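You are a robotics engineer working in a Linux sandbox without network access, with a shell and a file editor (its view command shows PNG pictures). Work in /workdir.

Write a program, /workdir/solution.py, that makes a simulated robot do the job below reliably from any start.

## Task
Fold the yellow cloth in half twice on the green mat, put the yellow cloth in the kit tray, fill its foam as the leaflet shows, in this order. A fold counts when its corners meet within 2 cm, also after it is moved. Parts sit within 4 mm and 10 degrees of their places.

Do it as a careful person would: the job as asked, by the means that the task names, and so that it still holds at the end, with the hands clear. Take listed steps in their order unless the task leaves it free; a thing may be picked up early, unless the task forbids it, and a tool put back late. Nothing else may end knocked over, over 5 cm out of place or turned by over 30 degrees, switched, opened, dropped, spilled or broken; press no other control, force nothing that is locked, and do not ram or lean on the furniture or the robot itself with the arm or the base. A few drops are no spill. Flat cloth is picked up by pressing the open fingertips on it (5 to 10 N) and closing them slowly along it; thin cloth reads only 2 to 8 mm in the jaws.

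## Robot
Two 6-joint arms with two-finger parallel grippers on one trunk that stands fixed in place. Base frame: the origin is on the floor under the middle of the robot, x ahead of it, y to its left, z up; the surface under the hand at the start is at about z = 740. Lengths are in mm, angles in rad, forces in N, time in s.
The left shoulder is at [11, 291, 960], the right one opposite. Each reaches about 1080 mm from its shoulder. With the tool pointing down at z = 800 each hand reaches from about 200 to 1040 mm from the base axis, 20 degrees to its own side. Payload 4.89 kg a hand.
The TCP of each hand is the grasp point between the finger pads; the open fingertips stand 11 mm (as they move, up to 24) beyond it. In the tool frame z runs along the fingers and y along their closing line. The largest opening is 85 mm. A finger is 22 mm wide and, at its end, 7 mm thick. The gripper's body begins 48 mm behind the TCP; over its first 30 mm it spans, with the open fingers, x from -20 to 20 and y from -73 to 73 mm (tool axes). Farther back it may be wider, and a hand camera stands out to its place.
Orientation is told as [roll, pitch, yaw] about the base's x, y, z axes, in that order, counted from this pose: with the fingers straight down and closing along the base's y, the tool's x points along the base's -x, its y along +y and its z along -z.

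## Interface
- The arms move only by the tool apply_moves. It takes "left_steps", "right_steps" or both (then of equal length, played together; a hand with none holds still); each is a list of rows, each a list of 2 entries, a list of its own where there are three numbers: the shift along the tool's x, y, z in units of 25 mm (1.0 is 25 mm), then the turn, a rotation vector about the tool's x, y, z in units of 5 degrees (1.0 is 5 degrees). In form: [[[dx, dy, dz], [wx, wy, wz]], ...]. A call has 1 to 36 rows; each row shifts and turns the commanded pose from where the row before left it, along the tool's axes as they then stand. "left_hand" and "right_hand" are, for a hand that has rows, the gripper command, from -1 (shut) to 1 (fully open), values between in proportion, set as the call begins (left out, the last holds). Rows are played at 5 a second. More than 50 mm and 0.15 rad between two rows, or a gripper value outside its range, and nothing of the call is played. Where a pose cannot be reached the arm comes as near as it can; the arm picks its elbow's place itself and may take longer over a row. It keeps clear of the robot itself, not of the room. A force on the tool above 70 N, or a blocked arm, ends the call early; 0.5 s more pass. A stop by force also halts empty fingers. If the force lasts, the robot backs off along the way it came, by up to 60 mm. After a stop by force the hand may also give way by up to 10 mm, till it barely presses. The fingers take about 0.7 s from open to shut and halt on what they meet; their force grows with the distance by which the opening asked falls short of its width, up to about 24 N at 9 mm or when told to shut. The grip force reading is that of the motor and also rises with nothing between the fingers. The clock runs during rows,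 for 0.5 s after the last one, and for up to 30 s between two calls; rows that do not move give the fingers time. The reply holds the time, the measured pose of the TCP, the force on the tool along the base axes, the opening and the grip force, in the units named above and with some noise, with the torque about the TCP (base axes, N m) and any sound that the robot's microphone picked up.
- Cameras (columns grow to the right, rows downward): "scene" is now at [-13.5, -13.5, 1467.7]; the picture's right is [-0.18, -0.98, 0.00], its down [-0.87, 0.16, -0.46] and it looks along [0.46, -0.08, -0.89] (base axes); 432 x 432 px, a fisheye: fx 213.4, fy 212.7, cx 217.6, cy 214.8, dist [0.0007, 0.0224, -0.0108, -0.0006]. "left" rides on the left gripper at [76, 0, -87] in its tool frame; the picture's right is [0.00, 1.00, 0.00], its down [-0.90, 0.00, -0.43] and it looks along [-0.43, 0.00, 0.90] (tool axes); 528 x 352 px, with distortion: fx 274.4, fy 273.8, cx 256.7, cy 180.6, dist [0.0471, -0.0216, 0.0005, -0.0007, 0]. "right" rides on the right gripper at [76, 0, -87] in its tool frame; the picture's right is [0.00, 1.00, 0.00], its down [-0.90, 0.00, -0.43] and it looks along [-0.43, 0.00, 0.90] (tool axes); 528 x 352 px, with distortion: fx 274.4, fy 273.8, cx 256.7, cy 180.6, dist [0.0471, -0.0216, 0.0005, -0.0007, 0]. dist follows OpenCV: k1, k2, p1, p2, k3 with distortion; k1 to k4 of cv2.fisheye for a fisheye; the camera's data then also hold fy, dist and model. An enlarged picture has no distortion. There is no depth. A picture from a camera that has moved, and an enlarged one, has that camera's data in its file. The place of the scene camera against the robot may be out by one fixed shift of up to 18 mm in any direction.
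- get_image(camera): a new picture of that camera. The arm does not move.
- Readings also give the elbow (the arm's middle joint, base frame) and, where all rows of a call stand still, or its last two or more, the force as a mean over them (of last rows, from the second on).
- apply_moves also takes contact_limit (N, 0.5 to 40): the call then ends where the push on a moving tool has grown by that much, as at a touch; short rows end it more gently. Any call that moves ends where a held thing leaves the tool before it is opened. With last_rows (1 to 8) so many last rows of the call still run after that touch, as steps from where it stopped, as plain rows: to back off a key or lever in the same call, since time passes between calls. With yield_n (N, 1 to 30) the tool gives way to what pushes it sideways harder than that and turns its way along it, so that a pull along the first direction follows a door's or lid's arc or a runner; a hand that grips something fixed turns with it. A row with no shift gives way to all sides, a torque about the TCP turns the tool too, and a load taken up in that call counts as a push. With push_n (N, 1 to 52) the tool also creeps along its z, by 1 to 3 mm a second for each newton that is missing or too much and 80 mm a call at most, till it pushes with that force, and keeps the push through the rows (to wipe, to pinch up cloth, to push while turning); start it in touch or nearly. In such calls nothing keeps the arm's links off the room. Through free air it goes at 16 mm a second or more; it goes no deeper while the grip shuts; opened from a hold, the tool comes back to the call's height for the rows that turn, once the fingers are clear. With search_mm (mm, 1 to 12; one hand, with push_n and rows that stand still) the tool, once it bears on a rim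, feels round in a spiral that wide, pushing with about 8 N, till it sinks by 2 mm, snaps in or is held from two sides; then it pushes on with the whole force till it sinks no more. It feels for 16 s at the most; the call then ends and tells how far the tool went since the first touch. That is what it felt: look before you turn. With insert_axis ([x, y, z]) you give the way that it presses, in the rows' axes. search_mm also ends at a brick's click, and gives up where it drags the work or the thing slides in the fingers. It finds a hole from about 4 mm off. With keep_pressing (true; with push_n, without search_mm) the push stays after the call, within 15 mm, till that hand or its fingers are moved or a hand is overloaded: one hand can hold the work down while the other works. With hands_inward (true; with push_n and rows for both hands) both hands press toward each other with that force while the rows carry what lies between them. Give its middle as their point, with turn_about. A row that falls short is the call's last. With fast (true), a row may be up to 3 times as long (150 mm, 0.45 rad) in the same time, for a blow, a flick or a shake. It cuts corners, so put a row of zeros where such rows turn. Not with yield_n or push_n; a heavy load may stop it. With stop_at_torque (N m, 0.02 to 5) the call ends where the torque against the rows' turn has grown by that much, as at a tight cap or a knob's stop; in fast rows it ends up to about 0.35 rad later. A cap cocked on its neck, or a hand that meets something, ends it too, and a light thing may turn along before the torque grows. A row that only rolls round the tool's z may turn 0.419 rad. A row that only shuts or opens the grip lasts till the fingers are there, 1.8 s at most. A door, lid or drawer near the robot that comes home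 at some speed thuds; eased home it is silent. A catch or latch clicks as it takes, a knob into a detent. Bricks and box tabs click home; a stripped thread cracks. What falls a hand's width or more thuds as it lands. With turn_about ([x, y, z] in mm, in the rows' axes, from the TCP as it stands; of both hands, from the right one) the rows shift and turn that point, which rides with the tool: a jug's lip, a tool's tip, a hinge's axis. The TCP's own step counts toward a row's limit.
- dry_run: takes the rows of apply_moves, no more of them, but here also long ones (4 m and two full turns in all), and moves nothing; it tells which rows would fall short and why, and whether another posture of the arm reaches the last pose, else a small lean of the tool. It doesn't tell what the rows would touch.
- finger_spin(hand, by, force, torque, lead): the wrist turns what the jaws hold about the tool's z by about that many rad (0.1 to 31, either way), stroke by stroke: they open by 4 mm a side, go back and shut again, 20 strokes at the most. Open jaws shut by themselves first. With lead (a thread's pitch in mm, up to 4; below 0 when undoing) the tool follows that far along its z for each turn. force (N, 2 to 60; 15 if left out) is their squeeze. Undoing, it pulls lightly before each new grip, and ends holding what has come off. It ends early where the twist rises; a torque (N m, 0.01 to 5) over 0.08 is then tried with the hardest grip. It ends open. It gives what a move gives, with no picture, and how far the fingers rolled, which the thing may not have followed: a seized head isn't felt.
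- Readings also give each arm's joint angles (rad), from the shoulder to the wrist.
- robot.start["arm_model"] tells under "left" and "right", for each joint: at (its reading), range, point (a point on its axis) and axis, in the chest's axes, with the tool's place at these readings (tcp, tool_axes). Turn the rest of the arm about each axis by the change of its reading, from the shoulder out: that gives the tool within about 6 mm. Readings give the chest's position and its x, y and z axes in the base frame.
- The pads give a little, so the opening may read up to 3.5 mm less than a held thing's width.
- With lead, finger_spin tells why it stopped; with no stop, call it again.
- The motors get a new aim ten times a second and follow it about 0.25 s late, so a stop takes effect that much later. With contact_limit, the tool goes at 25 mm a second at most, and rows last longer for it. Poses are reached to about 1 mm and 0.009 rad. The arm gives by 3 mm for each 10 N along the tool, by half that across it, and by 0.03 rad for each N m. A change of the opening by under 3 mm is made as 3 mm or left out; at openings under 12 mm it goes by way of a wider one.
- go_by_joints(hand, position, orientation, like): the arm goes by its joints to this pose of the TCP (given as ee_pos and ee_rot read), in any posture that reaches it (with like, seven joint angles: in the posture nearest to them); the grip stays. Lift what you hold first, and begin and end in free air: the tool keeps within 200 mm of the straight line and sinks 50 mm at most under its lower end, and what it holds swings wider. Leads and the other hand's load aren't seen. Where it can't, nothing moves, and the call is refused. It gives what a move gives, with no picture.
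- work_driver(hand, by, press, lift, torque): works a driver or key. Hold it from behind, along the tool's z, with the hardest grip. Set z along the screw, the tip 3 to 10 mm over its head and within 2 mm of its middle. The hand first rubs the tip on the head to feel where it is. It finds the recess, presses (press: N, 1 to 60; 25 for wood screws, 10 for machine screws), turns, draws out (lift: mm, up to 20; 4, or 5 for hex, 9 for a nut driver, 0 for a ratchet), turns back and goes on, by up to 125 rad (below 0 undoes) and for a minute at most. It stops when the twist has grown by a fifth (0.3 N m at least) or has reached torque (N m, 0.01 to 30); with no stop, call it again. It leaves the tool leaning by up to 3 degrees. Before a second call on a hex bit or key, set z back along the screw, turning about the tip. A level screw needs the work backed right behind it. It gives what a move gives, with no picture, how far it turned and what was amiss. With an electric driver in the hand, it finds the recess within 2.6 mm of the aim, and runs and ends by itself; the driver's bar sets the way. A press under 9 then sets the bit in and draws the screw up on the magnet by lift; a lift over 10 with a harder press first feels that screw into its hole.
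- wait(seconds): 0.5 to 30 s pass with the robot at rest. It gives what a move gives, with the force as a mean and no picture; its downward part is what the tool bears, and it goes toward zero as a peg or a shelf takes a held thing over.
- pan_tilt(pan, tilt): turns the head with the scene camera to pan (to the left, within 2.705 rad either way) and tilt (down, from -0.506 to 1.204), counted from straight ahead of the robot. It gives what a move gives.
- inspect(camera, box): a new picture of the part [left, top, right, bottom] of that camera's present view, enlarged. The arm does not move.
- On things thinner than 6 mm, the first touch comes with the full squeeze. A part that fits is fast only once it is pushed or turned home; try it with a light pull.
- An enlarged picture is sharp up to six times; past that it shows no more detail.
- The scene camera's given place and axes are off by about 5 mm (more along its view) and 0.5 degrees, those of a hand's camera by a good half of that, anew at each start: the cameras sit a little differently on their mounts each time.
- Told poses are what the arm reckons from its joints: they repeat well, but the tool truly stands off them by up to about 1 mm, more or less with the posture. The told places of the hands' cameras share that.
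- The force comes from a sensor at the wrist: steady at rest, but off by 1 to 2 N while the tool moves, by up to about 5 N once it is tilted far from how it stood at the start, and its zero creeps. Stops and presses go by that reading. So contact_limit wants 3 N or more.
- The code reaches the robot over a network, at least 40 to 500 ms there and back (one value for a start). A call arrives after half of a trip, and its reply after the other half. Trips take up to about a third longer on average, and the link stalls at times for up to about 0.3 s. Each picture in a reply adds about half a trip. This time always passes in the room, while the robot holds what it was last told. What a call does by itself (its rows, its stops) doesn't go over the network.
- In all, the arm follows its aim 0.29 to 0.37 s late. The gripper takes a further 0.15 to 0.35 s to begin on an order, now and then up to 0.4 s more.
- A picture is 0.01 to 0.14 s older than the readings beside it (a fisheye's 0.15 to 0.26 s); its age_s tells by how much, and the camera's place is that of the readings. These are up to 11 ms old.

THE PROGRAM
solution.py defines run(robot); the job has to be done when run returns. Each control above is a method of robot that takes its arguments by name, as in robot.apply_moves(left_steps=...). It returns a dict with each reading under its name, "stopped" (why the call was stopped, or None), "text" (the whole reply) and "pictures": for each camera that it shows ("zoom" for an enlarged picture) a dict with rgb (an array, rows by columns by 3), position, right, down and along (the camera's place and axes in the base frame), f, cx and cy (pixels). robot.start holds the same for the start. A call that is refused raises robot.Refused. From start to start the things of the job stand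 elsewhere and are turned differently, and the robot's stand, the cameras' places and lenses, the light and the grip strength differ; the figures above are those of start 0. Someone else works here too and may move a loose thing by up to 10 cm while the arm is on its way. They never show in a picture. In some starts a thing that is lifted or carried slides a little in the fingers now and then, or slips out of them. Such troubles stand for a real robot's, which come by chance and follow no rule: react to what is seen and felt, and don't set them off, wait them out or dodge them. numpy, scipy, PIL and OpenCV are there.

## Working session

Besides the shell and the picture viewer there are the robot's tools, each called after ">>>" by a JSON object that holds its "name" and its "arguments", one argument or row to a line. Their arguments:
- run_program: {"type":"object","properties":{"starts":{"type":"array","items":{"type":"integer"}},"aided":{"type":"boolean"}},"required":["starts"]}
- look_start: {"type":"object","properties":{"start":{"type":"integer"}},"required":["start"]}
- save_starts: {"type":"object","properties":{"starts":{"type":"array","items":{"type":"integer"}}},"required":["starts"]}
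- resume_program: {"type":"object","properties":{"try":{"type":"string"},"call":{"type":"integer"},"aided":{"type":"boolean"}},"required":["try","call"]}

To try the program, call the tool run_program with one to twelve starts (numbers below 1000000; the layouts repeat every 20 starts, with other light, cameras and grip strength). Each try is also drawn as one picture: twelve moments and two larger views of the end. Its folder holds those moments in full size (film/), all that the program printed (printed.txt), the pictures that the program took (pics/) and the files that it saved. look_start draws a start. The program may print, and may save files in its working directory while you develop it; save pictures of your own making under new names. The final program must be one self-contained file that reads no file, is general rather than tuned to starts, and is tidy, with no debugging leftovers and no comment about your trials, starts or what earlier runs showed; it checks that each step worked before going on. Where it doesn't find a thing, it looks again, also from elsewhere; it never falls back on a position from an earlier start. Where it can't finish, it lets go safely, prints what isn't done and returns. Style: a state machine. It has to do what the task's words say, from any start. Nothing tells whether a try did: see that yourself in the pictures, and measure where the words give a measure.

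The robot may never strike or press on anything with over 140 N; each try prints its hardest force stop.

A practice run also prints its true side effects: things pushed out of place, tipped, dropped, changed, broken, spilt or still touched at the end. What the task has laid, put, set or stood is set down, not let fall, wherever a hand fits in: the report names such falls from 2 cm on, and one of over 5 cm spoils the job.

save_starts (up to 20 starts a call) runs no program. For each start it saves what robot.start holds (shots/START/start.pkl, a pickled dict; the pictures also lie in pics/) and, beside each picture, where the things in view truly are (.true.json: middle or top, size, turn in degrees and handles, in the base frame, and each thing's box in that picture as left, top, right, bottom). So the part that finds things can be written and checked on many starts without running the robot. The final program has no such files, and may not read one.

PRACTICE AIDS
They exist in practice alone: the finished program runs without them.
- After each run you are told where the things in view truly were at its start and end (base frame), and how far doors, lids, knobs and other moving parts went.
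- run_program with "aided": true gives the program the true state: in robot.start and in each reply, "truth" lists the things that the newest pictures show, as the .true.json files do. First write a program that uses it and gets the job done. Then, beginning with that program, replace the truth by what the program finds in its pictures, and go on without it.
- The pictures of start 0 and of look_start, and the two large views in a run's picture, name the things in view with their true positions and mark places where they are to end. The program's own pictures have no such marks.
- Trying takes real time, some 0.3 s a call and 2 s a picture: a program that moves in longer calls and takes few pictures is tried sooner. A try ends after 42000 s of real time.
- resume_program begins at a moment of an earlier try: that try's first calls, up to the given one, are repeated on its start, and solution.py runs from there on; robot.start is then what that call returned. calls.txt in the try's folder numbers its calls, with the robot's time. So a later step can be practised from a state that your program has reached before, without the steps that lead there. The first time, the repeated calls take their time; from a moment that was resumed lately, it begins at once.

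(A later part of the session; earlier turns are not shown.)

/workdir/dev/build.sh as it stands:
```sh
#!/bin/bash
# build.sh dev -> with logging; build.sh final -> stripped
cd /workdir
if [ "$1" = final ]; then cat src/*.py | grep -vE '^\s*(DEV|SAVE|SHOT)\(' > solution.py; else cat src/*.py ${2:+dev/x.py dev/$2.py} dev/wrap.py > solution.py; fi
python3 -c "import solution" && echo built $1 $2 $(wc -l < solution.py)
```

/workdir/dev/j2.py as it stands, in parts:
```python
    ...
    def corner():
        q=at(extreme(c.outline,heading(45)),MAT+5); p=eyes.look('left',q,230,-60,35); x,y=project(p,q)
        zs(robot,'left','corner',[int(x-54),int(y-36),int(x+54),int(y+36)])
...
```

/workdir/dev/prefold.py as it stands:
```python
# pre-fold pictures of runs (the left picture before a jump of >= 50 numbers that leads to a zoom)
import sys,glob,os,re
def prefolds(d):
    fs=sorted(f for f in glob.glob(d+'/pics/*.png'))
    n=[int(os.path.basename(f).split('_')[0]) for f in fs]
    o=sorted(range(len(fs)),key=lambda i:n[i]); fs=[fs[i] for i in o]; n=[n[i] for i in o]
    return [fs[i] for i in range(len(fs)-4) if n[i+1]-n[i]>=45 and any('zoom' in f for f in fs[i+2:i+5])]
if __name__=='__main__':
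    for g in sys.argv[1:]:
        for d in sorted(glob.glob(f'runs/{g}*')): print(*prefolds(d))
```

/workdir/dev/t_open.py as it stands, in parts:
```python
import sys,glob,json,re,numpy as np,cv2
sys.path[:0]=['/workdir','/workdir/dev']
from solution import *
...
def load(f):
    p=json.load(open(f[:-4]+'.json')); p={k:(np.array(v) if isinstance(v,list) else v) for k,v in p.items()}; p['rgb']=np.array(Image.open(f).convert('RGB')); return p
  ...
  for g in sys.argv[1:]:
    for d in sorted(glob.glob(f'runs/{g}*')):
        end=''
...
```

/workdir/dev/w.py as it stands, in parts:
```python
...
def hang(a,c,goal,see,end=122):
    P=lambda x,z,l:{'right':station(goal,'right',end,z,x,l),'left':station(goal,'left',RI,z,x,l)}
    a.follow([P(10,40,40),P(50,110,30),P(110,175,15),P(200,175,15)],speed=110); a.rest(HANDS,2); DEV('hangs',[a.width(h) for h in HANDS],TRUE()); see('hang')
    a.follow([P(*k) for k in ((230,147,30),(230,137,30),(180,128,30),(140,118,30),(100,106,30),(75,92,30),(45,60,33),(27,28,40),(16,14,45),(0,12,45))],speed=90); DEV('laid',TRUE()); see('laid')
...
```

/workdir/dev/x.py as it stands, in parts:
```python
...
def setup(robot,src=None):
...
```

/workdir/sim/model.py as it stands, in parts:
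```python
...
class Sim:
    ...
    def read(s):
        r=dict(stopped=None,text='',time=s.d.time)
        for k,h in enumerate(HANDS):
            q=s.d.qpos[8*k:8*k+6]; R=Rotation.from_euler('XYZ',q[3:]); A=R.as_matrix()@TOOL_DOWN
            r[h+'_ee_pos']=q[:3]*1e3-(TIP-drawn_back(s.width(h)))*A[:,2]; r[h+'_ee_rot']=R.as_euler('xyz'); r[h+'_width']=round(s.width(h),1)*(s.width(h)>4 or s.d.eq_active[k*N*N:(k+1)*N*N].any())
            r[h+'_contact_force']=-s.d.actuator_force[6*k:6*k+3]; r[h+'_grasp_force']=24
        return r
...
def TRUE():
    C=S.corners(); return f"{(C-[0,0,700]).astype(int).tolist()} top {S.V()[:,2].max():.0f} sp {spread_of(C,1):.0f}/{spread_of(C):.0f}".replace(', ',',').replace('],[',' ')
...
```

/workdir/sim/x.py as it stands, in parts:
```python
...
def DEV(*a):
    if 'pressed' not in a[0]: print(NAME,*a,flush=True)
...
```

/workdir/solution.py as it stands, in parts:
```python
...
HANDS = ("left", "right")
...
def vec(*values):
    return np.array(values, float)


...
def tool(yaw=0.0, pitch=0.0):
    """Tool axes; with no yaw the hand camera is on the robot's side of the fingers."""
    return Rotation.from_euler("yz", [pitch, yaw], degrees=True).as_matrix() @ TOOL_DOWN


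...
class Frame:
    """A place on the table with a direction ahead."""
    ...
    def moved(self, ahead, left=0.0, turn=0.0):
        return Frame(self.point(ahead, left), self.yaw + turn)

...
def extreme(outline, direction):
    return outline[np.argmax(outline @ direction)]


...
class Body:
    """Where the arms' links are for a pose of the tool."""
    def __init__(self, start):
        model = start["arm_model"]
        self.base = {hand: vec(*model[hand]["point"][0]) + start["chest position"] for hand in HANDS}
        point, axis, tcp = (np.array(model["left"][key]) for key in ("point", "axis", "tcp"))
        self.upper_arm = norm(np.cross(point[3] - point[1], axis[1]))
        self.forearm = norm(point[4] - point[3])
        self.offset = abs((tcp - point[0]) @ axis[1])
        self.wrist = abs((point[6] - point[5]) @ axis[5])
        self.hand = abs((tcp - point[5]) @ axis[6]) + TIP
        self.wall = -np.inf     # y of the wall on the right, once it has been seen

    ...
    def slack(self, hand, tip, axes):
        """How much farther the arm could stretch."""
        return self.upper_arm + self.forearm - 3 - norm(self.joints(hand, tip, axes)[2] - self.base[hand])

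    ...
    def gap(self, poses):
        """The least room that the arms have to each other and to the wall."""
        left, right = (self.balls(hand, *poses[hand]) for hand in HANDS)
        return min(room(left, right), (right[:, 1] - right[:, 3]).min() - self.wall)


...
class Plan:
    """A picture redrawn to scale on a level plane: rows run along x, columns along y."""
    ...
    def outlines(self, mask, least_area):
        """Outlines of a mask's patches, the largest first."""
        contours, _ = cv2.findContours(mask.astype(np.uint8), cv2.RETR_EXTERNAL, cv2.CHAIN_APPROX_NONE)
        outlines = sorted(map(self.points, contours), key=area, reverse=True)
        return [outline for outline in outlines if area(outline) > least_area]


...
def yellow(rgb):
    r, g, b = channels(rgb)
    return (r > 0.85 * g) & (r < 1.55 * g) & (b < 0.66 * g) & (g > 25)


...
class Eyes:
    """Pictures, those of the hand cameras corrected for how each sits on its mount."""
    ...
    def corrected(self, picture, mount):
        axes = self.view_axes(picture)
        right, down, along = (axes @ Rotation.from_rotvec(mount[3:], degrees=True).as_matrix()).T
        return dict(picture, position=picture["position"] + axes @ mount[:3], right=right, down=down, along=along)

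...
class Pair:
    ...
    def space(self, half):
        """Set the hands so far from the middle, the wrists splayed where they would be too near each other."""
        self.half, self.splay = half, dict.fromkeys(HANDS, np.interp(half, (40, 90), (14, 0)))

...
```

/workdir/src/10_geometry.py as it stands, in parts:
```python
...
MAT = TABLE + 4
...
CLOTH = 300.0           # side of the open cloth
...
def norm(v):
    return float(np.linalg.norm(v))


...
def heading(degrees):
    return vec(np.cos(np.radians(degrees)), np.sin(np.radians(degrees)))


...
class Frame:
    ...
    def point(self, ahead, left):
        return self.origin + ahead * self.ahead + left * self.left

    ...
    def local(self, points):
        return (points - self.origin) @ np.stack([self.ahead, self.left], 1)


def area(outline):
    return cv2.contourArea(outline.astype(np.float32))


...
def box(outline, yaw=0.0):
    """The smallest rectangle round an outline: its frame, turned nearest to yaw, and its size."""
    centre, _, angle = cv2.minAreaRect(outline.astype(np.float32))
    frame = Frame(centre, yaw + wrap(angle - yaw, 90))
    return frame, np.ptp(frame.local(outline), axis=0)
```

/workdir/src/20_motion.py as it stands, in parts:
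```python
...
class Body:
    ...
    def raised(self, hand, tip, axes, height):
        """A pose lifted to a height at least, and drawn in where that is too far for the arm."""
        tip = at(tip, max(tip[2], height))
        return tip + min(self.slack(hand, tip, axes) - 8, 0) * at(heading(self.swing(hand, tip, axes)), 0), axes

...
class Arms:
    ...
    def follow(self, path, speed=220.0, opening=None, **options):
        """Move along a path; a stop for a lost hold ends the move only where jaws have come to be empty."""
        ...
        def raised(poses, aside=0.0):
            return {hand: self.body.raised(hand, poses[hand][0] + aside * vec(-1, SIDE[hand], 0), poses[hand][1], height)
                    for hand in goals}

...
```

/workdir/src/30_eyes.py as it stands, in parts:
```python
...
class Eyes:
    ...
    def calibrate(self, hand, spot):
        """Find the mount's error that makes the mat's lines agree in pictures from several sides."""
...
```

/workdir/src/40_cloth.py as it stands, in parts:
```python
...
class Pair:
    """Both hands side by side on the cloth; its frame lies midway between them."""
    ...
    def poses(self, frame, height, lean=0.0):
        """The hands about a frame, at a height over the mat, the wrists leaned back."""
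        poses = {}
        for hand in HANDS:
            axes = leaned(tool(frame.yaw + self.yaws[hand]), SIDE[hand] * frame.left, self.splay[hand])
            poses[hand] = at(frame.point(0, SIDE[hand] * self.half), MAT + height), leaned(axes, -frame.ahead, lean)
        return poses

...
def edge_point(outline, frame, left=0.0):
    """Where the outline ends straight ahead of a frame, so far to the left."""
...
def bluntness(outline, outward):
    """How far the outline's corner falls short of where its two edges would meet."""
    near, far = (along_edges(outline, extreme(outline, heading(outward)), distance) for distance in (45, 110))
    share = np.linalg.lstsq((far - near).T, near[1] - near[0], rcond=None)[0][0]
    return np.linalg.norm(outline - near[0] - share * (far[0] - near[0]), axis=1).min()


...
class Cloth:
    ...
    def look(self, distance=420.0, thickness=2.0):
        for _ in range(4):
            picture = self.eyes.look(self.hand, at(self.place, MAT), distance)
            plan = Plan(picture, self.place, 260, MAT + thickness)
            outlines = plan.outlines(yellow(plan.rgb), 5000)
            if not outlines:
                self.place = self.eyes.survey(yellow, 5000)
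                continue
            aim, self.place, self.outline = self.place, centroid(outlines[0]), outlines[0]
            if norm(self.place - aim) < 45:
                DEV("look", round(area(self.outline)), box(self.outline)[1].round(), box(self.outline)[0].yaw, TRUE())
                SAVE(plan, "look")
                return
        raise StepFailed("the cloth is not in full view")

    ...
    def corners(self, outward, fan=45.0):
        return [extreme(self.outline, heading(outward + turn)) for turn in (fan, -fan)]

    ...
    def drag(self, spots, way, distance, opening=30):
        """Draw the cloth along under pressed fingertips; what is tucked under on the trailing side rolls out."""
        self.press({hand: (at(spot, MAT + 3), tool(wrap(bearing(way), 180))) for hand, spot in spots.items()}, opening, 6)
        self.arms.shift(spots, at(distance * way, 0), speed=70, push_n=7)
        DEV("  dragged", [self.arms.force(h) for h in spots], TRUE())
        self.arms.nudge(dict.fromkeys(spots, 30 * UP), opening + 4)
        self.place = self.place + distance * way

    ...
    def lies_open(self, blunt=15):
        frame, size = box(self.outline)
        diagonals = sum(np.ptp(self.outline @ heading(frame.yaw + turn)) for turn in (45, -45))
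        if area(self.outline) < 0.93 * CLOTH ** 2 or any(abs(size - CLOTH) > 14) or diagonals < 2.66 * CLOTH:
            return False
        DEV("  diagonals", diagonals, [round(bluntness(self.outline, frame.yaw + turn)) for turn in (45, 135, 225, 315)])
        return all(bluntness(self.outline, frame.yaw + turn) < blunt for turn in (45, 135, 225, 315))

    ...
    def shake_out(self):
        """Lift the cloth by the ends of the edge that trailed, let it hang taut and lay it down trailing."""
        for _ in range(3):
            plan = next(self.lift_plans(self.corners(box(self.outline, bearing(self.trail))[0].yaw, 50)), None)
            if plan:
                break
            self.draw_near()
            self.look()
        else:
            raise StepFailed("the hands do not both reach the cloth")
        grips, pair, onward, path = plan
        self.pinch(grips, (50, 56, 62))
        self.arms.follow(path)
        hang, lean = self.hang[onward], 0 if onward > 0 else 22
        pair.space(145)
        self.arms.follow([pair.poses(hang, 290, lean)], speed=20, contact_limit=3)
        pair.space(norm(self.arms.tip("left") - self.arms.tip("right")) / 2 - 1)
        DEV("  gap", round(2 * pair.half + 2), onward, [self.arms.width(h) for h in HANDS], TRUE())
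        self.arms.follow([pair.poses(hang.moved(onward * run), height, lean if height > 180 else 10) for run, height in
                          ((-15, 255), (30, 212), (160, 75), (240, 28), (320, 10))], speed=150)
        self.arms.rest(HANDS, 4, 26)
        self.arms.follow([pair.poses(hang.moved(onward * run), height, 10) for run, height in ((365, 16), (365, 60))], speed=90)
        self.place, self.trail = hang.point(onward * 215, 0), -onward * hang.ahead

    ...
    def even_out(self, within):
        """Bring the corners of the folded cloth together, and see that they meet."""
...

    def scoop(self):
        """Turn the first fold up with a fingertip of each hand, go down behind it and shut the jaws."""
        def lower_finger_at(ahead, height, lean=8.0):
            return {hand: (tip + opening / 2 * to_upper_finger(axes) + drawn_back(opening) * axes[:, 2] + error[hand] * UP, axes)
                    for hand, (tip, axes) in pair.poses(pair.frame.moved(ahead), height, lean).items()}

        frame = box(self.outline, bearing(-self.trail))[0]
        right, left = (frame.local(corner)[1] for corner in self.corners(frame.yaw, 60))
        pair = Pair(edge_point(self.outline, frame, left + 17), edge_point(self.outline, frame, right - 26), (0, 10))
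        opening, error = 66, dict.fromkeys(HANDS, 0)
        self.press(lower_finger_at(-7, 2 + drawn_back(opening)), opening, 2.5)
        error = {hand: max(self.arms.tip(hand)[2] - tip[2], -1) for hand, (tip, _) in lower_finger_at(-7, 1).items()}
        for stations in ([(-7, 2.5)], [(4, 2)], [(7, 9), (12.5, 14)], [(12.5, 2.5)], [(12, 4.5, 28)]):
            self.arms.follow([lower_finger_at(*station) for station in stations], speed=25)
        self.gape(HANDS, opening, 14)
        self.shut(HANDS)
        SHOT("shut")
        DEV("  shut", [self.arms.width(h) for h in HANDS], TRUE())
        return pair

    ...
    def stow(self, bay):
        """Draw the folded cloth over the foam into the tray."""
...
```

View /workdir/view/m.png

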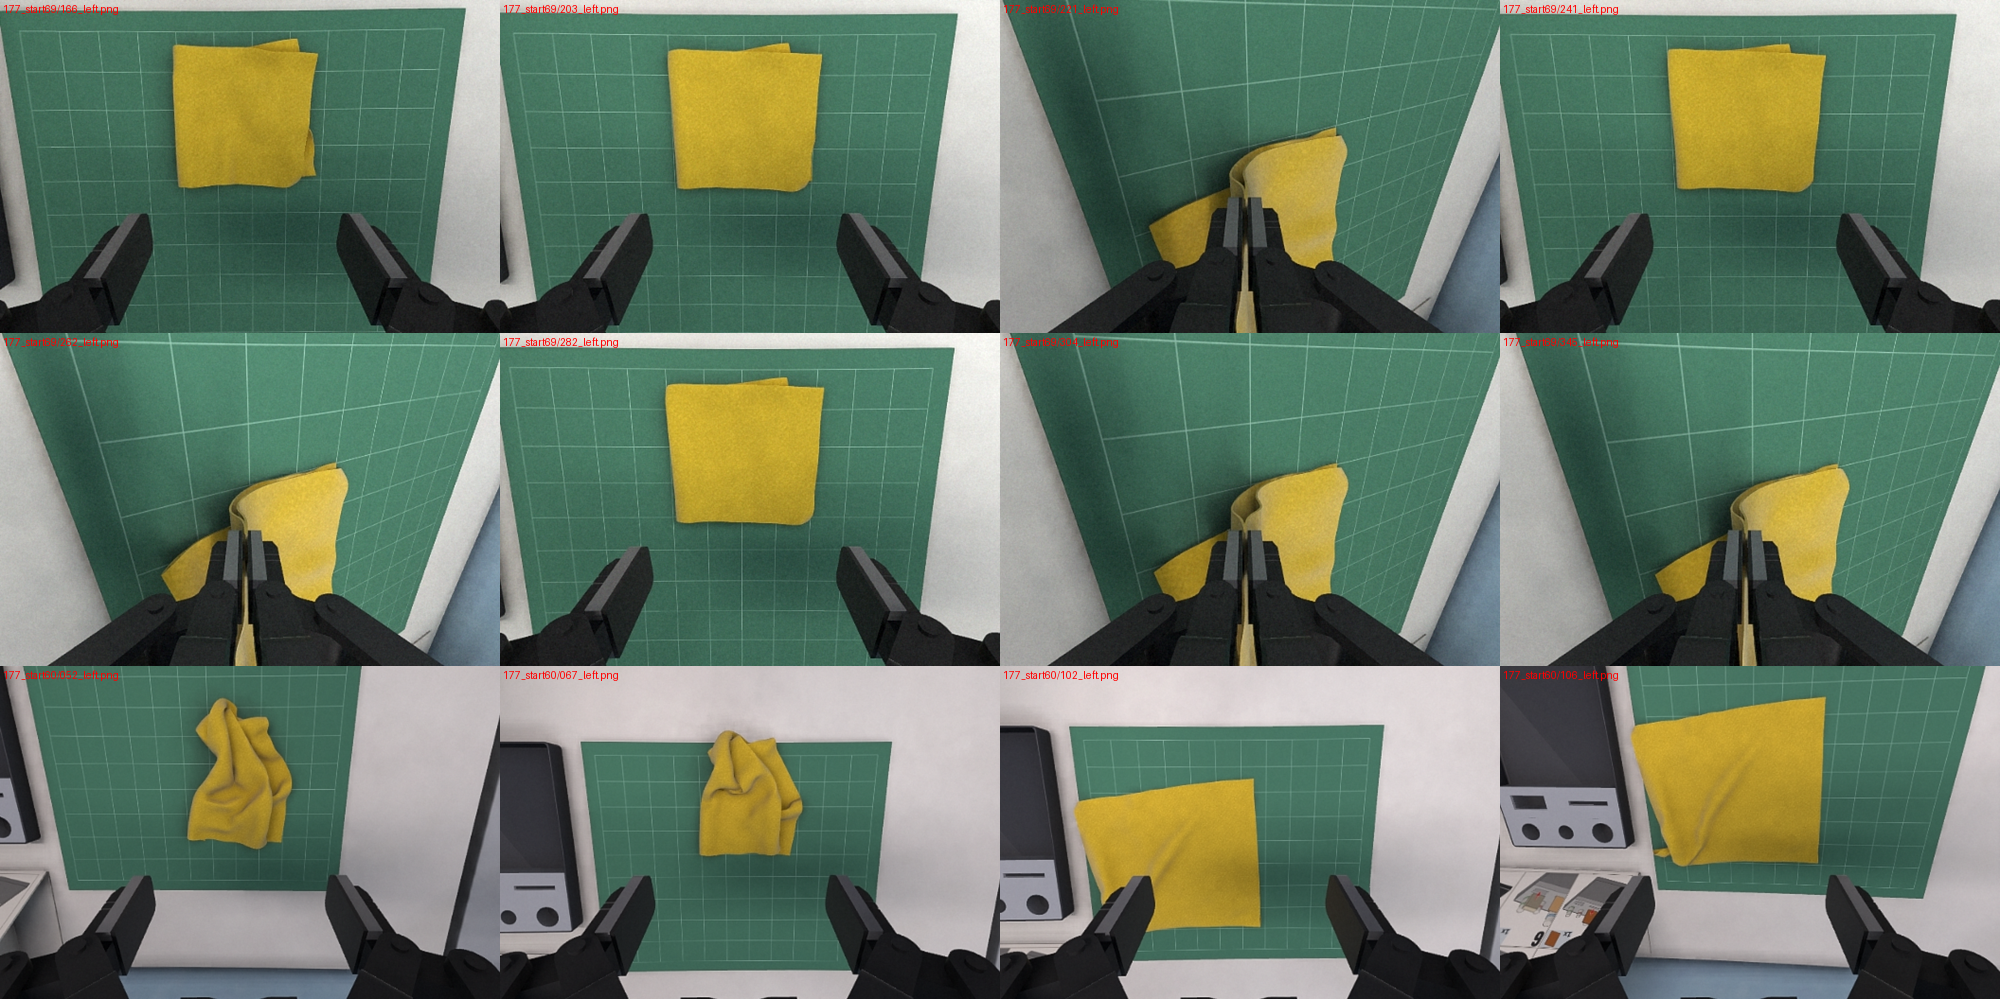

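```bash
cd /workdir && python3 - <<'EOF'
import pickle,numpy as np
from solution import *
b=Body(pickle.load(open('shots/0/start.pkl','rb')))
for x,y in ((530,175),(630,175),(530,115),(630,115)):
  for inset,sp in ((17,(0,10)),(30,(4,10)),(30,(8,10)),(40,(8,10)),(40,(12,10)),(40,(14,12))):
    p=Pair(vec(x,y+75-inset),vec(x,y-75+26),sp)
    print(x,y,inset,sp,[round(b.gap(p.poses(p.frame.moved(a),h,l))) for a,h,l in ((30,5,8),(40,20,28),(80,175,20))],[round(b.gap(p.poses(Frame((x+50+a,y-365),0),h,l))) for a,h,l in ((170,185,45),(-65,10,0))],end=' | ')
  print()
EOF
grep -n "def scoop" -A42 src/40_cloth.py | grep -n "DEV\|SHOT\|SAVE"; grep -n "def smooth" -A28 src/40_cloth.py; sed -n 76,84p runs/177_start60/calls.txt
```

```text
530 175 17 (0, 10) [28, 28, 28] [28, 28] | 530 175 30 (4, 10) [28, 28, 28] [28, 28] | 530 175 30 (8, 10) [41, 41, 41] [41, 41] | 530 175 40 (8, 10) [31, 31, 31] [31, 31] | 530 175 40 (12, 10) [45, 45, 45] [45, 45] | 530 175 40 (14, 12) [57, 57, 57] [57, 57] | 
630 175 17 (0, 10) [28, 28, 28] [28, 28] | 630 175 30 (4, 10) [28, 28, 28] [28, 28] | 630 175 30 (8, 10) [41, 41, 41] [41, 41] | 630 175 40 (8, 10) [31, 31, 31] [31, 31] | 630 175 40 (12, 10) [45, 45, 45] [45, 45] | 630 175 40 (14, 12) [57, 57, 57] [57, 57] | 
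530 115 17 (0, 10) [28, 28, 28] [28, 28] | 530 115 30 (4, 10) [28, 28, 28] [28, 28] | 530 115 30 (8, 10) [41, 41, 41] [41, 41] | 530 115 40 (8, 10) [31, 31, 31] [31, 31] | 530 115 40 (12, 10) [45, 45, 45] [45, 45] | 530 115 40 (14, 12) [57, 57, 57] [57, 57] | 
630 115 17 (0, 10) [28, 28, 28] [28, 28] | 630 115 30 (4, 10) [28, 28, 28] [28, 28] | 630 115 30 (8, 10) [41, 41, 41] [41, 41] | 630 115 40 (8, 10) [31, 31, 31] [31, 31] | 630 115 40 (12, 10) [45, 45, 45] [45, 45] | 630 115 40 (14, 12) [57, 57, 57] [57, 57] | 
17:412-        SHOT("shut")
18:413-        DEV("  shut", [self.arms.width(h) for h in HANDS], TRUE())
25:420-        DEV("  behind", yellow(rgb).mean(), seen.mean(), [self.arms.width(h) for h in HANDS])
207:    def smooth(self):
208-        """Drag the laid cloth by its near edge, and then by its left edge unless it is flat already."""
209-        self.look()
210-        out, size = box(self.outline, 180)
211-        if self.trail @ out.ahead < 0 or size[1] < 0.85 * CLOTH or area(self.outline) < 0.6 * CLOTH ** 2:
212-            return
213-        right, left = self.corners(out.yaw)
214-        corner = Frame(left, out.yaw)
215-        self.drag({hand: edge_point(self.outline, corner, run) - 28 * out.ahead
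216-                   for hand, run in zip(HANDS, (42, max(corner.local(right)[1] - 45, 205)))}, out.ahead, 135)
217-        self.look()
218-        if not self.lies_open(8):
219-            out = box(self.outline, 90)[0]
220-            self.drag({"left": edge_point(self.outline, out, -10) - 24 * out.ahead}, out.ahead, 120, 78)
221-
222-    def lies_open(self, blunt=15):
223-        frame, size = box(self.outline)
224-        diagonals = sum(np.ptp(self.outline @ heading(frame.yaw + turn)) for turn in (45, -45))
225-        if area(self.outline) < 0.93 * CLOTH ** 2 or any(abs(size - CLOTH) > 14) or diagonals < 2.66 * CLOTH:
226-            return False
227-        DEV("  diagonals", diagonals, [round(bluntness(self.outline, frame.yaw + turn)) for turn in (45, 135, 225, 315)])
228-        return all(bluntness(self.outline, frame.yaw + turn) < blunt for turn in (45, 135, 225, 315))
229-
230-    def lift_plans(self, corners):
231-        """Ways to take two corners and hang the cloth over the mat: (grips, pair, direction to lay it, path)."""
232-        for ends, yaws in product(sorted((corners, corners[::-1]), key=lambda ends: -ends[0][1]),
233-                                  ((-90, 90), (90, 90), (-90, -90))):
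234-            inward = unit(self.place - (ends[0] + ends[1]) / 2)
235-            sides = [unit(extreme(along_edges(self.outline, corner, 60), inward) - corner) for corner in ends]
76 118.8 s apply_moves
77 123.1 s apply_moves
78 125.9 s apply_moves
79 127.8 s apply_moves
80 130.2 s apply_moves
81 131.5 s apply_moves
82 135.8 s apply_moves
83 136.7 s apply_moves
84 136.8 s get_image
```

```bash
cd /workdir && python3 - <<'EOF'
import pickle,numpy as np,glob
from solution import *
for s in (0,20,40):
  try: b=Body(pickle.load(open(f'shots/{s}/start.pkl','rb')))
  except Exception as e: print(e); continue
  print(b.base)
  for half in (50,80,110,145):
    for yaws in ((-90,90),(90,90),(-90,-90)):
      p=Pair(vec(0,1),vec(0,-1),yaws=yaws); p.space(half); hang=Frame((570,105),0)
      print(half,yaws,[[round(b.slack(h,*p.poses(hang.moved(r),z,10)[h])) for h in HANDS] for r,z in ((160,75),(320,10),(365,16),(365,60))])
EOF
grep -h -B1 -A3 "out of reach" runs/1[5-7]*/log.txt | cut -c1-220 | head -30; sed -n 57,76p runs/177_start60/calls.txt | tr '\n' ';'
```

```text
{'left': array([ 60.1, 420. , 959.9]), 'right': array([  60.1, -420. ,  959.9])}
50 (-90, 90) [[257, 162], [109, 29], [65, -11], [62, -14]]
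50 (90, 90) [[257, 162], [109, 29], [65, -11], [62, -14]]
50 (-90, -90) [[257, 162], [109, 29], [65, -11], [62, -14]]
80 (-90, 90) [[254, 157], [108, 27], [64, -14], [60, -17]]
80 (90, 90) [[254, 157], [108, 27], [64, -14], [60, -17]]
80 (-90, -90) [[254, 157], [108, 27], [64, -14], [60, -17]]
110 (-90, 90) [[260, 167], [112, 35], [68, -6], [64, -9]]
110 (90, 90) [[260, 167], [112, 35], [68, -6], [64, -9]]
110 (-90, -90) [[260, 167], [112, 35], [68, -6], [64, -9]]
145 (-90, 90) [[270, 186], [121, 51], [76, 10], [72, 6]]
145 (90, 90) [[270, 186], [121, 51], [76, 10], [72, 6]]
145 (-90, -90) [[270, 186], [121, 51], [76, 10], [72, 6]]
[Errno 2] No such file or directory: 'shots/20/start.pkl'
[Errno 2] No such file or directory: 'shots/40/start.pkl'
     r [929.8, -12.6, 818.9] [-10.4   0.   89.8] F[0.5, -0.2, 0.1] w26.5 g0.0
     right hand out of reach, approached as far as the arm can: row 7 (row 7: joint 3 at its end (1 is at the shoulder); short by 7.0 mm and 0.0 rad)
     C [[659,236,745],[661,-53,745],[858,-10,746],[902,210,745]] top 766 sp 357
## FAIL spread a pose is out of reach
## STATE release [[659,236,745],[661,-53,745],[858,-10,746],[902,210,745]] top 766 sp 357
84 t=145.5 r=351 release>set_down>let_go  {left_steps: 5, right_steps: 5, left_hand: 0.65, right_hand: 0.65}
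     l [930.5, 220.1, 828.5] [ 10.2  -0.3 -90. ] F[1.2, -0.1, 0.2] w69.7 g0.0
--
     r [736.5, -138.7, 910.7] [ -3.8  78.7 175.4] F[1.7, 2.3, 3.6] w58.1 g23.0
     right hand out of reach, approached as far as the arm can: row 15 (row 15: joint 6 at its end (1 is at the shoulder); short by 8.0 mm and 0.052 rad)
     C [[701,306,745],[654,249,745],[836,223,745],[853,340,745]] top 803 sp 219
95 t=235.5 r=208 put_in>move>let_go  {right_steps: 1, right_hand: 0.58}
     r [736.4, -138.7, 910.6] [ -4.1  78.7 175.1] F[1.8, 2.4, 4.1] w66.6 g0.2
--
     C [[701,306,745],[654,249,745],[836,223,745],[853,340,745]] top 803 sp 219
## FAIL a pose is out of reach
97 t=244.7 r=213 look>aim>travel  {left_steps: 30, right_steps: 30, left_hand: 1.0, right_hand: 1.0}
     l [520.1, 389.8, 994.1] [ -0.1   0.1 -40.2] F[-0.3, -0.1, 0.2] w84.7 g0.0
     r [744.8, -187.8, 923.9] [  0.1 -10.2  -0.2] F[0.8, 0.7, 1.0] w84.7 g0.0
--
     r [504.9, -341.8, 931.0] [  0.  -72.5   0.2] F[0.4, 0.3, -0.1] w58.1 g23.2
     right hand out of reach, approached as far as the arm can: row 15 (row 15: joint 4 at its end (1 is at the shoulder); short by 3.0 mm and 0.105 rad)
     C [[770,223,749],[709,186,745],[861,69,745],[906,220,746]] top 789 sp 200
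115 t=226.5 r=221 put_in>move>let_go  {right_steps: 1, right_hand: 0.58}
     r [505.0, -341.8, 930.7] [  0.1 -72.5   0.2] F[0.5, 0.3, 0.0] w66.7 g0.0
--
     r [505.0, -341.8, 930.8] [  0.  -72.5   0.2] F[0.5, 0.2, 0.0] w66.7 g0.1
     right hand out of reach, approached as far as the arm can: row 1 (row 1: the arm would meet the robot's body; short by 8.0 mm and 0.0 rad)
     C [[770,223,749],[709,186,745],[861,69,745],[906,220,746]] top 789 sp 200
## FAIL a pose is out of reach
57 80.8 s get_image;58 85.2 s apply_moves;59 86.3 s apply_moves;60 88.0 s apply_moves;61 89.3 s apply_moves;62 90.6 s apply_moves;63 91.9 s apply_moves;64 93.2 s apply_moves;65 94.4 s apply_moves;66 95.7 s apply_moves;67 97.0 s apply_moves;68 98.3 s apply_moves;69 100.4 s apply_moves;70 102.0 s apply_moves;71 108.1 s apply_moves;72 109.4 s apply_moves;73 111.0 s apply_moves;74 112.5 s apply_moves;75 115.2 s apply_moves;76 118.8 s apply_moves;
```

```bash
cd /workdir && grep -n "((365, 16), (365, 60))" -B3 -A3 src/40_cloth.py | cut -c1-150 && python3 - <<'EOF'
def sub(a,b,f='src/40_cloth.py'):
    s=open(f).read(); assert s.count(a)==1,(f,a,s.count(a)); open(f,'w').write(s.replace(a,b))
sub('''        self.arms.follow([pair.poses(hang.moved(onward * run), height, 10) for run, height in ((365, 16), (365, 60))], speed=90)
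''','''        beyond = pair.poses(hang.moved(onward * 365), 0, 10)
        self.arms.follow([{hand: self.arms.body.raised(hand, *beyond[hand], MAT + height) for hand in HANDS}
                          for height in (16, 60)], speed=90)
''')
sub('''        corner = Frame(left, out.yaw)
        self.drag({hand: edge_point(self.outline, corner, run) - 28 * out.ahead
                   for hand, run in zip(HANDS, (42, max(corner.local(right)[1] - 45, 205)))}, out.ahead, 135)
''','''        corner, past_tray = Frame(left, out.yaw), heading(min(out.yaw, self.mat.yaw + 183))
        self.drag({hand: edge_point(self.outline, corner, run) - 28 * out.ahead
                   for hand, run in zip(HANDS, (42, max(corner.local(right)[1] - 45, 205)))}, past_tray, 135)
''')
sub('''    def lies_open(self, blunt=15):
        frame, size = box(self.outline)
        diagonals = sum(np.ptp(self.outline @ heading(frame.yaw + turn)) for turn in (45, -45))
        if area(self.outline) < 0.93 * CLOTH ** 2 or any(abs(size - CLOTH) > 14) or diagonals < 2.66 * CLOTH:
            return False
        DEV("  diagonals", diagonals, [round(bluntness(self.outline, frame.yaw + turn)) for turn in (45, 135, 225, 315)])
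        return all(bluntness(self.outline, frame.yaw + turn) < blunt for turn in (45, 135, 225, 315))
''','''    def lies_open(self, blunt=15):
        """Whether the cloth makes its full square, with no pleat in the near or the far hem and no corner tucked in."""
        frame, size = box(self.outline)
        diagonals = sum(np.ptp(self.outline @ heading(frame.yaw + turn)) for turn in (45, -45))
        if area(self.outline) < 0.93 * CLOTH ** 2 or any(abs(size - CLOTH) > 14) or diagonals < 2.66 * CLOTH:
            return False
        hem = min(norm(np.subtract(*self.corners(frame.yaw + turn))) for turn in (0, 180))
        DEV("  diagonals", diagonals, "hem", hem, [round(bluntness(self.outline, frame.yaw + turn)) for turn in (45, 135, 225, 315)])
        return hem > 0.92 * CLOTH and all(bluntness(self.outline, frame.yaw + turn) < blunt for turn in (45, 135, 225, 315))
''')
sub('''    def scoop(self):
        """Turn the first fold up with a fingertip of each hand, go down behind it and shut the jaws."""''','''    def scoop(self, inset, splay):
        """Turn the first fold up with a fingertip of each hand, go down behind it and shut the jaws.

        The left hand is so far in from the open side, and leaned outward by the splay.
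        """''')
sub('''edge_point(self.outline, frame, left + 17), edge_point(self.outline, frame, right - 26), (0, 10))''','''edge_point(self.outline, frame, left + inset), edge_point(self.outline, frame, right - 26), (splay, 10))''')
sub('''        for _ in range(4):
            pair = self.scoop()
''','''        for inset, splay in ((17, 0), (32, 3), (40, 6), (24, 0)):
            pair = self.scoop(inset, splay)
''')
EOF
cat > dev/s9.py <<'EOF'

def run(robot):
    a,e,c,bay,s=setup(robot)
    if not any(e.mount['left']):
        e.calibrate("left", c.mat.point(40, -130)); e.calibrate("right", c.mat.point(-100, -150)); _pickle.dump(e.mount,open('mount.pkl','wb'))
    c.stow(bay)
    c.even_out((bay,106))
    DEV('END',TRUE())
EOF
bash dev/build.sh dev s9
```

```text
268-        self.arms.follow([pair.poses(hang.moved(onward * run), height, lean if height > 180 else 10) for run, height in
269-                          ((-15, 255), (30, 212), (160, 75), (240, 28), (320, 10))], speed=150)
270-        self.arms.rest(HANDS, 4, 26)
271:        self.arms.follow([pair.poses(hang.moved(onward * run), height, 10) for run, height in ((365, 16), (365, 60))], speed=90)
272-        self.place, self.trail = hang.point(onward * 215, 0), -onward * hang.ahead
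273-
274-    def hang_and_lay(self, pair, goal):
built dev s9 1722
```

```bash
cd /workdir && sed -i 's/c.mat.point(40, -130)/c.mat.point(-90, -80)/' dev/s9.py && bash dev/build.sh dev s9
```

```text
built dev s9 1722
```

>>> {"name": "resume_program", "arguments": {
  "try": "177_start69",
  "call": 167,
  "aided": true
}}

```text
start 69: the program ran to its end; ended at 461 s after 91 calls; force stops 0; side effects: none; picture: runs/178_start69/film.png
truly, at the start (base frame, mm): yellow cloth middle [674.0, 271.0, 758.0], its own corners [[657.0, 314.0, 748.0], [591.0, 285.0, 745.0], [753.0, 163.0, 745.0], [802.0, 311.0, 745.0]], 33% lying open; green mat top [675.0, 180.0, 744.0], turned 90.0 degrees; kit tray top [580.0, -190.0, 744.0], turned -90.0 degrees; blue spray bottle middle [605.0, -358.0, 789.0], turned -51.0 degrees; red primer bottle middle [350.0, -285.0, 774.0], turned 3.0 degrees; green wax tube middle [674.0, -349.0, 780.0], turned 54.0 degrees; pocket squeegee middle [509.0, -345.0, 789.0], turned -90.0 degrees; felt block middle [663.0, -451.0, 770.0], turned -61.0 degrees; cleaning kit leaflet middle [897.0, -355.0, 873.0], turned -91.0 degrees; kit tray middle [630.0, -190.0, 755.0], turned -90.0 degrees
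truly, at the end (base frame, mm): yellow cloth middle [587.0, 202.0, 748.0], its own corners [[651.0, 257.0, 745.0], [666.0, 275.0, 745.0], [657.0, 284.0, 746.0], [651.0, 259.0, 746.0]], 29% lying open; green mat top [675.0, 180.0, 744.0], turned 90.0 degrees; kit tray top [580.0, -190.0, 744.0], turned -90.0 degrees; blue spray bottle middle [605.0, -358.0, 789.0], turned -51.0 degrees; red primer bottle middle [350.0, -285.0, 774.0], turned 3.0 degrees; green wax tube middle [674.0, -349.0, 780.0], turned 54.0 degrees; pocket squeegee middle [509.0, -345.0, 789.0], turned -90.0 degrees; felt block middle [663.0, -451.0, 770.0], turned -61.0 degrees; kit tray middle [630.0, -190.0, 755.0], turned -90.0 degrees; cleaning kit leaflet middle [897.0, -355.0, 873.0], turned -91.0 degrees
```

```bash
cd /workdir && cut -c1-170 runs/178_start69/res.txt; ls runs/178_start69/pics | grep -v json | tr '\n' ' '
```

```text
14 calibrate left [0.85, 1.1, 3.19, 0.1, -0.18, 0.16] 202 191 0.16
26 calibrate right [-0.62, -3.86, 1.4, -0.19, 0.01, 0.04] 230 208 0.173
29 look 24032 [161. 163.] 0.0 [[651,259,745],[660,271,745],[652,280,746],[651,261,746]] top 761 sp 21
36   pressed {'left': 5.1, 'right': 7.5}
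45   shut [2.2, 1.9] [[651,259,745],[660,271,745],[652,280,746],[651,261,746]] top 763 sp 21
47   behind 0.528 1.0 [2.2, 1.9]
53 look 24074 [161. 164.] -1.4 [[651,259,745],[660,270,745],[652,279,746],[651,260,746]] top 761 sp 20
57   gap seen 6.6 [[651,259,745],[660,270,745],[652,279,746],[651,260,746]] top 761 sp 20
61   drawn 32.0 3.4 [ 0.5 -1.2  2.2] [[651,259,745],[658,279,749],[650,283,753],[651,261,747]] top 764 sp 25
65 look 25157 [163. 170.] -2.7 [[651,259,745],[665,280,745],[657,286,747],[651,261,746]] top 760 sp 28
69   gap seen 1.9 [[651,259,745],[665,280,745],[657,286,747],[651,261,746]] top 760 sp 28
74   pressed {'left': 6.0, 'right': 7.3}
83   shut [2.2, 1.9] [[651,258,745],[666,276,745],[657,285,746],[651,259,746]] top 765 sp 28
85   behind 0.563 1.0 [2.2, 1.9]
91 look 25061 [163. 171.] -4.9 [[651,257,745],[666,275,745],[657,284,746],[651,259,746]] top 759 sp 28
91 FAILED the cloth does not lie folded
203_right.png 205_scene.png 208_left.png 211_left.png 214_left.png 218_left.png 221_right.png 224_right.png 227_right.png 231_right.png 234_left.png 253_left.png 260_left.png 263_left.png 264_zoom.png 273_left.png 276_left.png 277_zoom.png 294_left.png 300_left.png 
```

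```bash
cd /workdir && cat > dev/t_width.py <<'EOF'
import sys,glob,re,pickle,numpy as np
sys.path[:0]=['/workdir']
from solution import *
E=Eyes(None,None); R=[]
for g in sys.argv[1:]:
  for d in sorted(glob.glob(f'runs/{g}*')):
    res=open(d+'/res.txt').read(); mount={h:np.array(eval(m)) for h,m in re.findall(r'calibrate (\w+) (\[.*?\])',res)}; o=[]
    looks=re.findall(r'^(\d+) look (\d+) \[(.*?)\] \S+ (\[\[\S+\]\])',res,re.M); folds=[int(n) for n in re.findall(r'^(\d+) STATE fold_once',res,re.M)]
    for n,A,size,C in looks:
        if not(int(n) in folds or (19000<int(A)<27000 and max(map(float,size.split()))<180)): continue
        q=pickle.load(open(f'{d}/p{int(n):03d}.pkl','rb')); p=q['pic']; C=np.array(eval(C))[:,:2]
        h=min(HANDS,key=lambda h:norm(q['reading'][h+'_ee_pos']-p['position'])); p=E.corrected(p,mount[h])
        pl=Plan(p,q['truth']['yellow cloth']['centre'],260,MAT+(2 if int(n) in folds else 4)); out=pl.outlines(yellow(pl.rgb),5000)[0]; fr,sz=box(out); L=fr.local(out)
        if int(n) in folds: o.append('OPEN%d'%np.ptp(L[abs(L[:,0])<6][:,1])); continue
        W=np.ptp(L[L[:,0]>sz[0]/2-40][:,1]); c=fr.local(C)[:,1]-L[L[:,0]>sz[0]/2-40][:,1].min()
        o.append(f"{h[0]}{W:.0f}/{sz[1]:.0f}:{np.ptp(c):.0f}("+','.join('%d'%round(v-150) for v in c)+')'); R.append((h=='left',W,sz[1],np.ptp(c),*c))
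    print(d[5:].replace('start',''),*o[:7])
R=np.array(R)
for k in (1,0): print(k,R[R[:,0]==k].mean(0).round(1),R[R[:,0]==k].std(0).round(1))
EOF
python3 dev/t_width.py 158 176 178
```

```text
158_40 OPEN305 l153/153:15(1,-2,-7,-14) l154/154:15(2,-1,-7,-13) r154/154:11(2,-3,-9,-8) r154/154:11(2,-3,-9,-8)
158_41 OPEN300 l150/152:16(0,-16,-3,-2) l150/153:16(0,-16,-2,-2) l150/153:16(0,-16,-2,-2) r151/152:16(-4,-16,-2,0) r151/153:11(-4,-13,-2,-2) r151/153:11(-4,-13,-2,-2)
158_44 OPEN300 l152/153:27(3,-25,0,0) l151/153:23(1,-22,-1,-2) l151/154:23(1,-22,-1,-1) r156/156:23(-1,-18,5,4) r156/156:23(-1,-18,5,4) r156/156:23(-1,-18,5,4)
158_45 OPEN302 l148/153:14(-1,-15,-5,-5) l150/153:9(-5,-12,-3,-7) l150/154:9(-5,-12,-3,-7) r156/157:12(-7,-9,3,-2) r156/156:11(-7,-8,3,-2)
158_48 OPEN301 l152/153:11(1,-8,-3,-10) l152/153:11(1,-8,-3,-10) l152/153:11(1,-8,-3,-10) r154/154:10(-1,-4,-3,-11) r155/155:10(0,-3,-2,-10) r154/154:10(-1,-4,-3,-11)
158_50 OPEN301 l149/156:11(-2,-12,-9,-7) l148/155:11(-3,-13,-8,-7) l149/155:11(-2,-13,-8,-6) r155/156:13(-2,-12,1,0) r155/156:13(-2,-11,2,0)
158_51 OPEN300 l150/154:15(0,-15,-13,-1) l150/153:16(0,-16,-12,-1) l150/153:16(1,-15,-11,0) r150/154:21(-1,-21,-3,0) r150/154:21(-1,-21,-2,0) r151/154:21(-1,-21,-2,0)
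158_53 OPEN293 l147/153:10(-3,-13,-10,-6) l147/154:10(-3,-13,-10,-6) r155/157:10(-3,-7,3,2) r155/157:10(-3,-7,3,2)
158_54 OPEN294 l150/152:14(-2,-15,-1,-4) l149/151:14(-3,-16,-2,-5) r155/155:17(-4,-13,4,3) r155/155:18(-4,-14,4,2) r156/156:18(-3,-13,5,3) r156/156:18(-3,-13,5,3)
158_55 OPEN300 l152/153:5(-1,-3,-1,2) l152/153:5(-1,-3,-2,1) r154/155:9(-3,-7,0,2) r154/154:8(-3,-6,0,2)
158_57 OPEN299 l149/153:10(0,-8,-10,-1) l148/153:10(-1,-9,-11,-2) r154/155:13(-2,-10,2,3) r154/156:13(-2,-10,2,3)
158_59 OPEN297 l153/157:12(0,-11,-1,1) l153/156:12(0,-11,0,1) l153/156:12(0,-11,0,1) r154/157:14(-1,-12,0,2) r154/156:14(-1,-12,0,2)
176_20 OPEN301 l153/153:12(2,-8,-10,2) l153/154:5(-1,-4,1,0) l153/154:5(0,-4,1,1) r159/159:12(-2,-7,5,4) r155/155:7(-5,-4,2,1)
176_21 OPEN299 l152/155:7(-1,-8,-2,-3) l151/154:4(-5,-6,-3,-7) l151/154:4(-5,-6,-3,-7) r153/156:10(-9,-7,1,-3) r153/155:9(-11,-4,-2,-4)
176_23 OPEN299 l149/154:17(-1,-18,-18,-4) l151/153:2(-4,-6,-6,-6) l150/153:2(-5,-7,-6,-7) r156/157:14(-5,-11,3,-1) r154/155:9(-6,-7,2,-3)
176_24 OPEN295 l149/154:10(-3,-13,-7,-6) l150/155:7(-5,-9,-2,-8) l150/155:7(-5,-9,-2,-8) r156/156:14(-4,-9,5,-4) r154/155:9(-6,-6,3,-6)
176_26 OPEN301 l150/155:16(-3,-18,-18,-2) l152/155:7(-6,-12,-11,-5) l152/155:7(-6,-12,-11,-5) r158/158:8(-5,-5,3,3) r156/156:8(-8,-5,0,-2)
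176_27 OPEN300 l149/153:15(-5,-11,-3,-18) l148/155:11(-8,-14,-3,-14) l148/155:11(-8,-14,-3,-14) r154/155:13(0,-11,2,0) r155/156:13(0,-11,2,1)
176_28 OPEN290 l152/154:7(-3,-8,-1,-6) l151/154:7(-7,-6,-3,-10) l151/154:7(-7,-6,-3,-10) r158/158:10(-6,-3,4,-1) r154/155:11(-11,-4,0,-5)
176_31 OPEN299 l150/153:13(0,-13,-10,-5) l149/154:7(-2,-9,-3,-6) l149/154:7(-2,-9,-3,-6) r155/156:12(-3,-9,4,0) r154/155:7(-6,-6,1,-3)
176_34 OPEN299 l149/151:11(-1,-12,-1,-3) l151/154:6(-5,-6,-1,-7) l151/153:6(-4,-5,0,-6) r154/155:11(-5,-7,4,0) r152/154:9(-7,-6,2,-2)
176_37 OPEN296 l147/152:8(-5,-13,-7,-6) l150/153:3(-6,-8,-5,-7) l150/153:3(-6,-8,-5,-7) r156/157:12(-3,-6,6,1) r154/155:9(-5,-4,4,0)
176_38 OPEN300 l152/153:8(-1,-7,-3,1) l151/153:5(-5,-7,-2,-2) l150/154:5(-5,-7,-2,-2) r155/156:7(-5,-6,-1,1) r151/154:6(-7,-5,-3,-1)
176_39 OPEN302 l152/155:16(0,-16,-1,0) l151/156:12(-4,-14,-2,-4) l150/156:12(-4,-14,-2,-4) r153/156:9(-5,-7,2,2) r154/156:11(-5,-7,3,2)
178_69 l156/163:21(-14,-2,7,-12) l157/164:20(-13,-2,7,-12) l163/171:27(-15,7,12,-13) l164/171:27(-14,5,14,-12)
1 [  1.  151.1 154.5  11.2 147.  139.9 146.1 144.7] [0.  2.8 3.4 5.9 3.8 5.6 5.4 4.5]
0 [  0.  154.3 155.4  12.7 146.6 140.6 151.2 149.3] [0.  1.8 1.3 4.5 2.8 5.2 3.2 3.9]
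```

```bash
cd /workdir && cat > dev/t_width2.py <<'EOF'
# calibrated outline measures of unaided runs
import sys,glob,os,numpy as np
sys.path[:0]=['/workdir','/workdir/dev']
import solution; from solution import *
solution.DEV=lambda *a:None
from t_open import load
from prefold import prefolds
class A:
    PARK={}
    def travel(s,*a): pass
    def rest(s,*a): pass
for g in sys.argv[1:]:
  for d in sorted(glob.glob(f'runs/{g}*')):
    fs=sorted(glob.glob(d+'/pics/*.png'),key=lambda f:int(os.path.basename(f).split('_')[0]))[3:]
    E=Eyes(None,A())
    for h,k in (('left',1),('right',0)):
        ps=[load(f) for f in fs if h in f][k:k+4]; it=iter(ps); E.picture=lambda hand:next(it)
        p=ps[2]; spot=(p['position']-tool(0,-10)@E.CAMERA)[:2]; E.calibrate(h,spot)
    o=[]; pre=prefolds(d)
    for i,f in enumerate(fs):
        if f in pre or (i+2<len(fs) and 'zoom' in fs[i+2]):
            h='left' if 'left' in f else 'right'; p=E.corrected(load(f),E.mount[h]); c=p['position']+p['along']*(MAT-p['position'][2])/p['along'][2]-[60,0,0]
            pl=Plan(p,c,270,MAT+(2 if f in pre else 4)); out=pl.outlines(yellow(pl.rgb),5000)[0]; fr,sz=box(out); L=fr.local(out)
            if f in pre: o.append('OPEN%d hem%d'%(np.ptp(L[abs(L[:,0])<6][:,1]),min(norm(extreme(out,heading(fr.yaw+t+45))-extreme(out,heading(fr.yaw+t-45))) for t in (0,180))))
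            else: o.append(f"{h[0]}{np.ptp(L[L[:,0]>sz[0]/2-40][:,1]):.0f}/{sz[1]:.0f}x{sz[0]:.0f}")
    print(d[5:].replace('start',''),*o[:8])
EOF
python3 dev/t_width2.py 177; grep -h "look 2[0-9][0-9][0-9][0-9] \[1[4-7]" runs/176*/res.txt | awk '{print $4}' | tr -d '[.' | sort | uniq -c | tr '\n' ' '
```

```text
177_60 OPEN300 hem286 l155/156x156 l152/154x157 r157/157x155 r154/154x155 r153/153x155 r154/154x155
177_61 OPEN301 hem290 l152/154x157 l152/156x159 l153/158x158 r157/158x156 r154/158x157 r155/158x157
177_62 OPEN288 hem253 l152/155x157 l153/156x157 r155/160x152 r153/158x152 r153/158x152
177_63 OPEN304 hem295 l152/154x157 l154/155x159 r156/156x155 r155/155x157 r155/155x156
177_64 OPEN294 hem288 l153/155x154 l152/154x155 r156/157x155 r153/154x157 r153/155x156
177_65 OPEN289 hem257 l153/156x157 l154/156x157 r159/159x154 r157/159x156 r157/159x155
177_66 OPEN300 hem289 l150/151x165 l151/153x165 r157/157x160 r154/154x160 r154/154x160
177_67 OPEN301 hem287 l151/154x157 l150/155x157 r155/156x155 r155/155x156 r155/155x155
177_68 OPEN300 hem287 l149/153x161 l147/155x159 r153/153x162 r153/153x161 r153/153x160 r153/153x160
177_69 OPEN290 hem282 l160/160x162 l158/160x163 l157/164x163 l158/166x162 l160/169x162 l160/169x162 l162/169x162
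      2 153       4 154      14 155      15 156      17 157       4 158       1 159       2 160       1 162 
```

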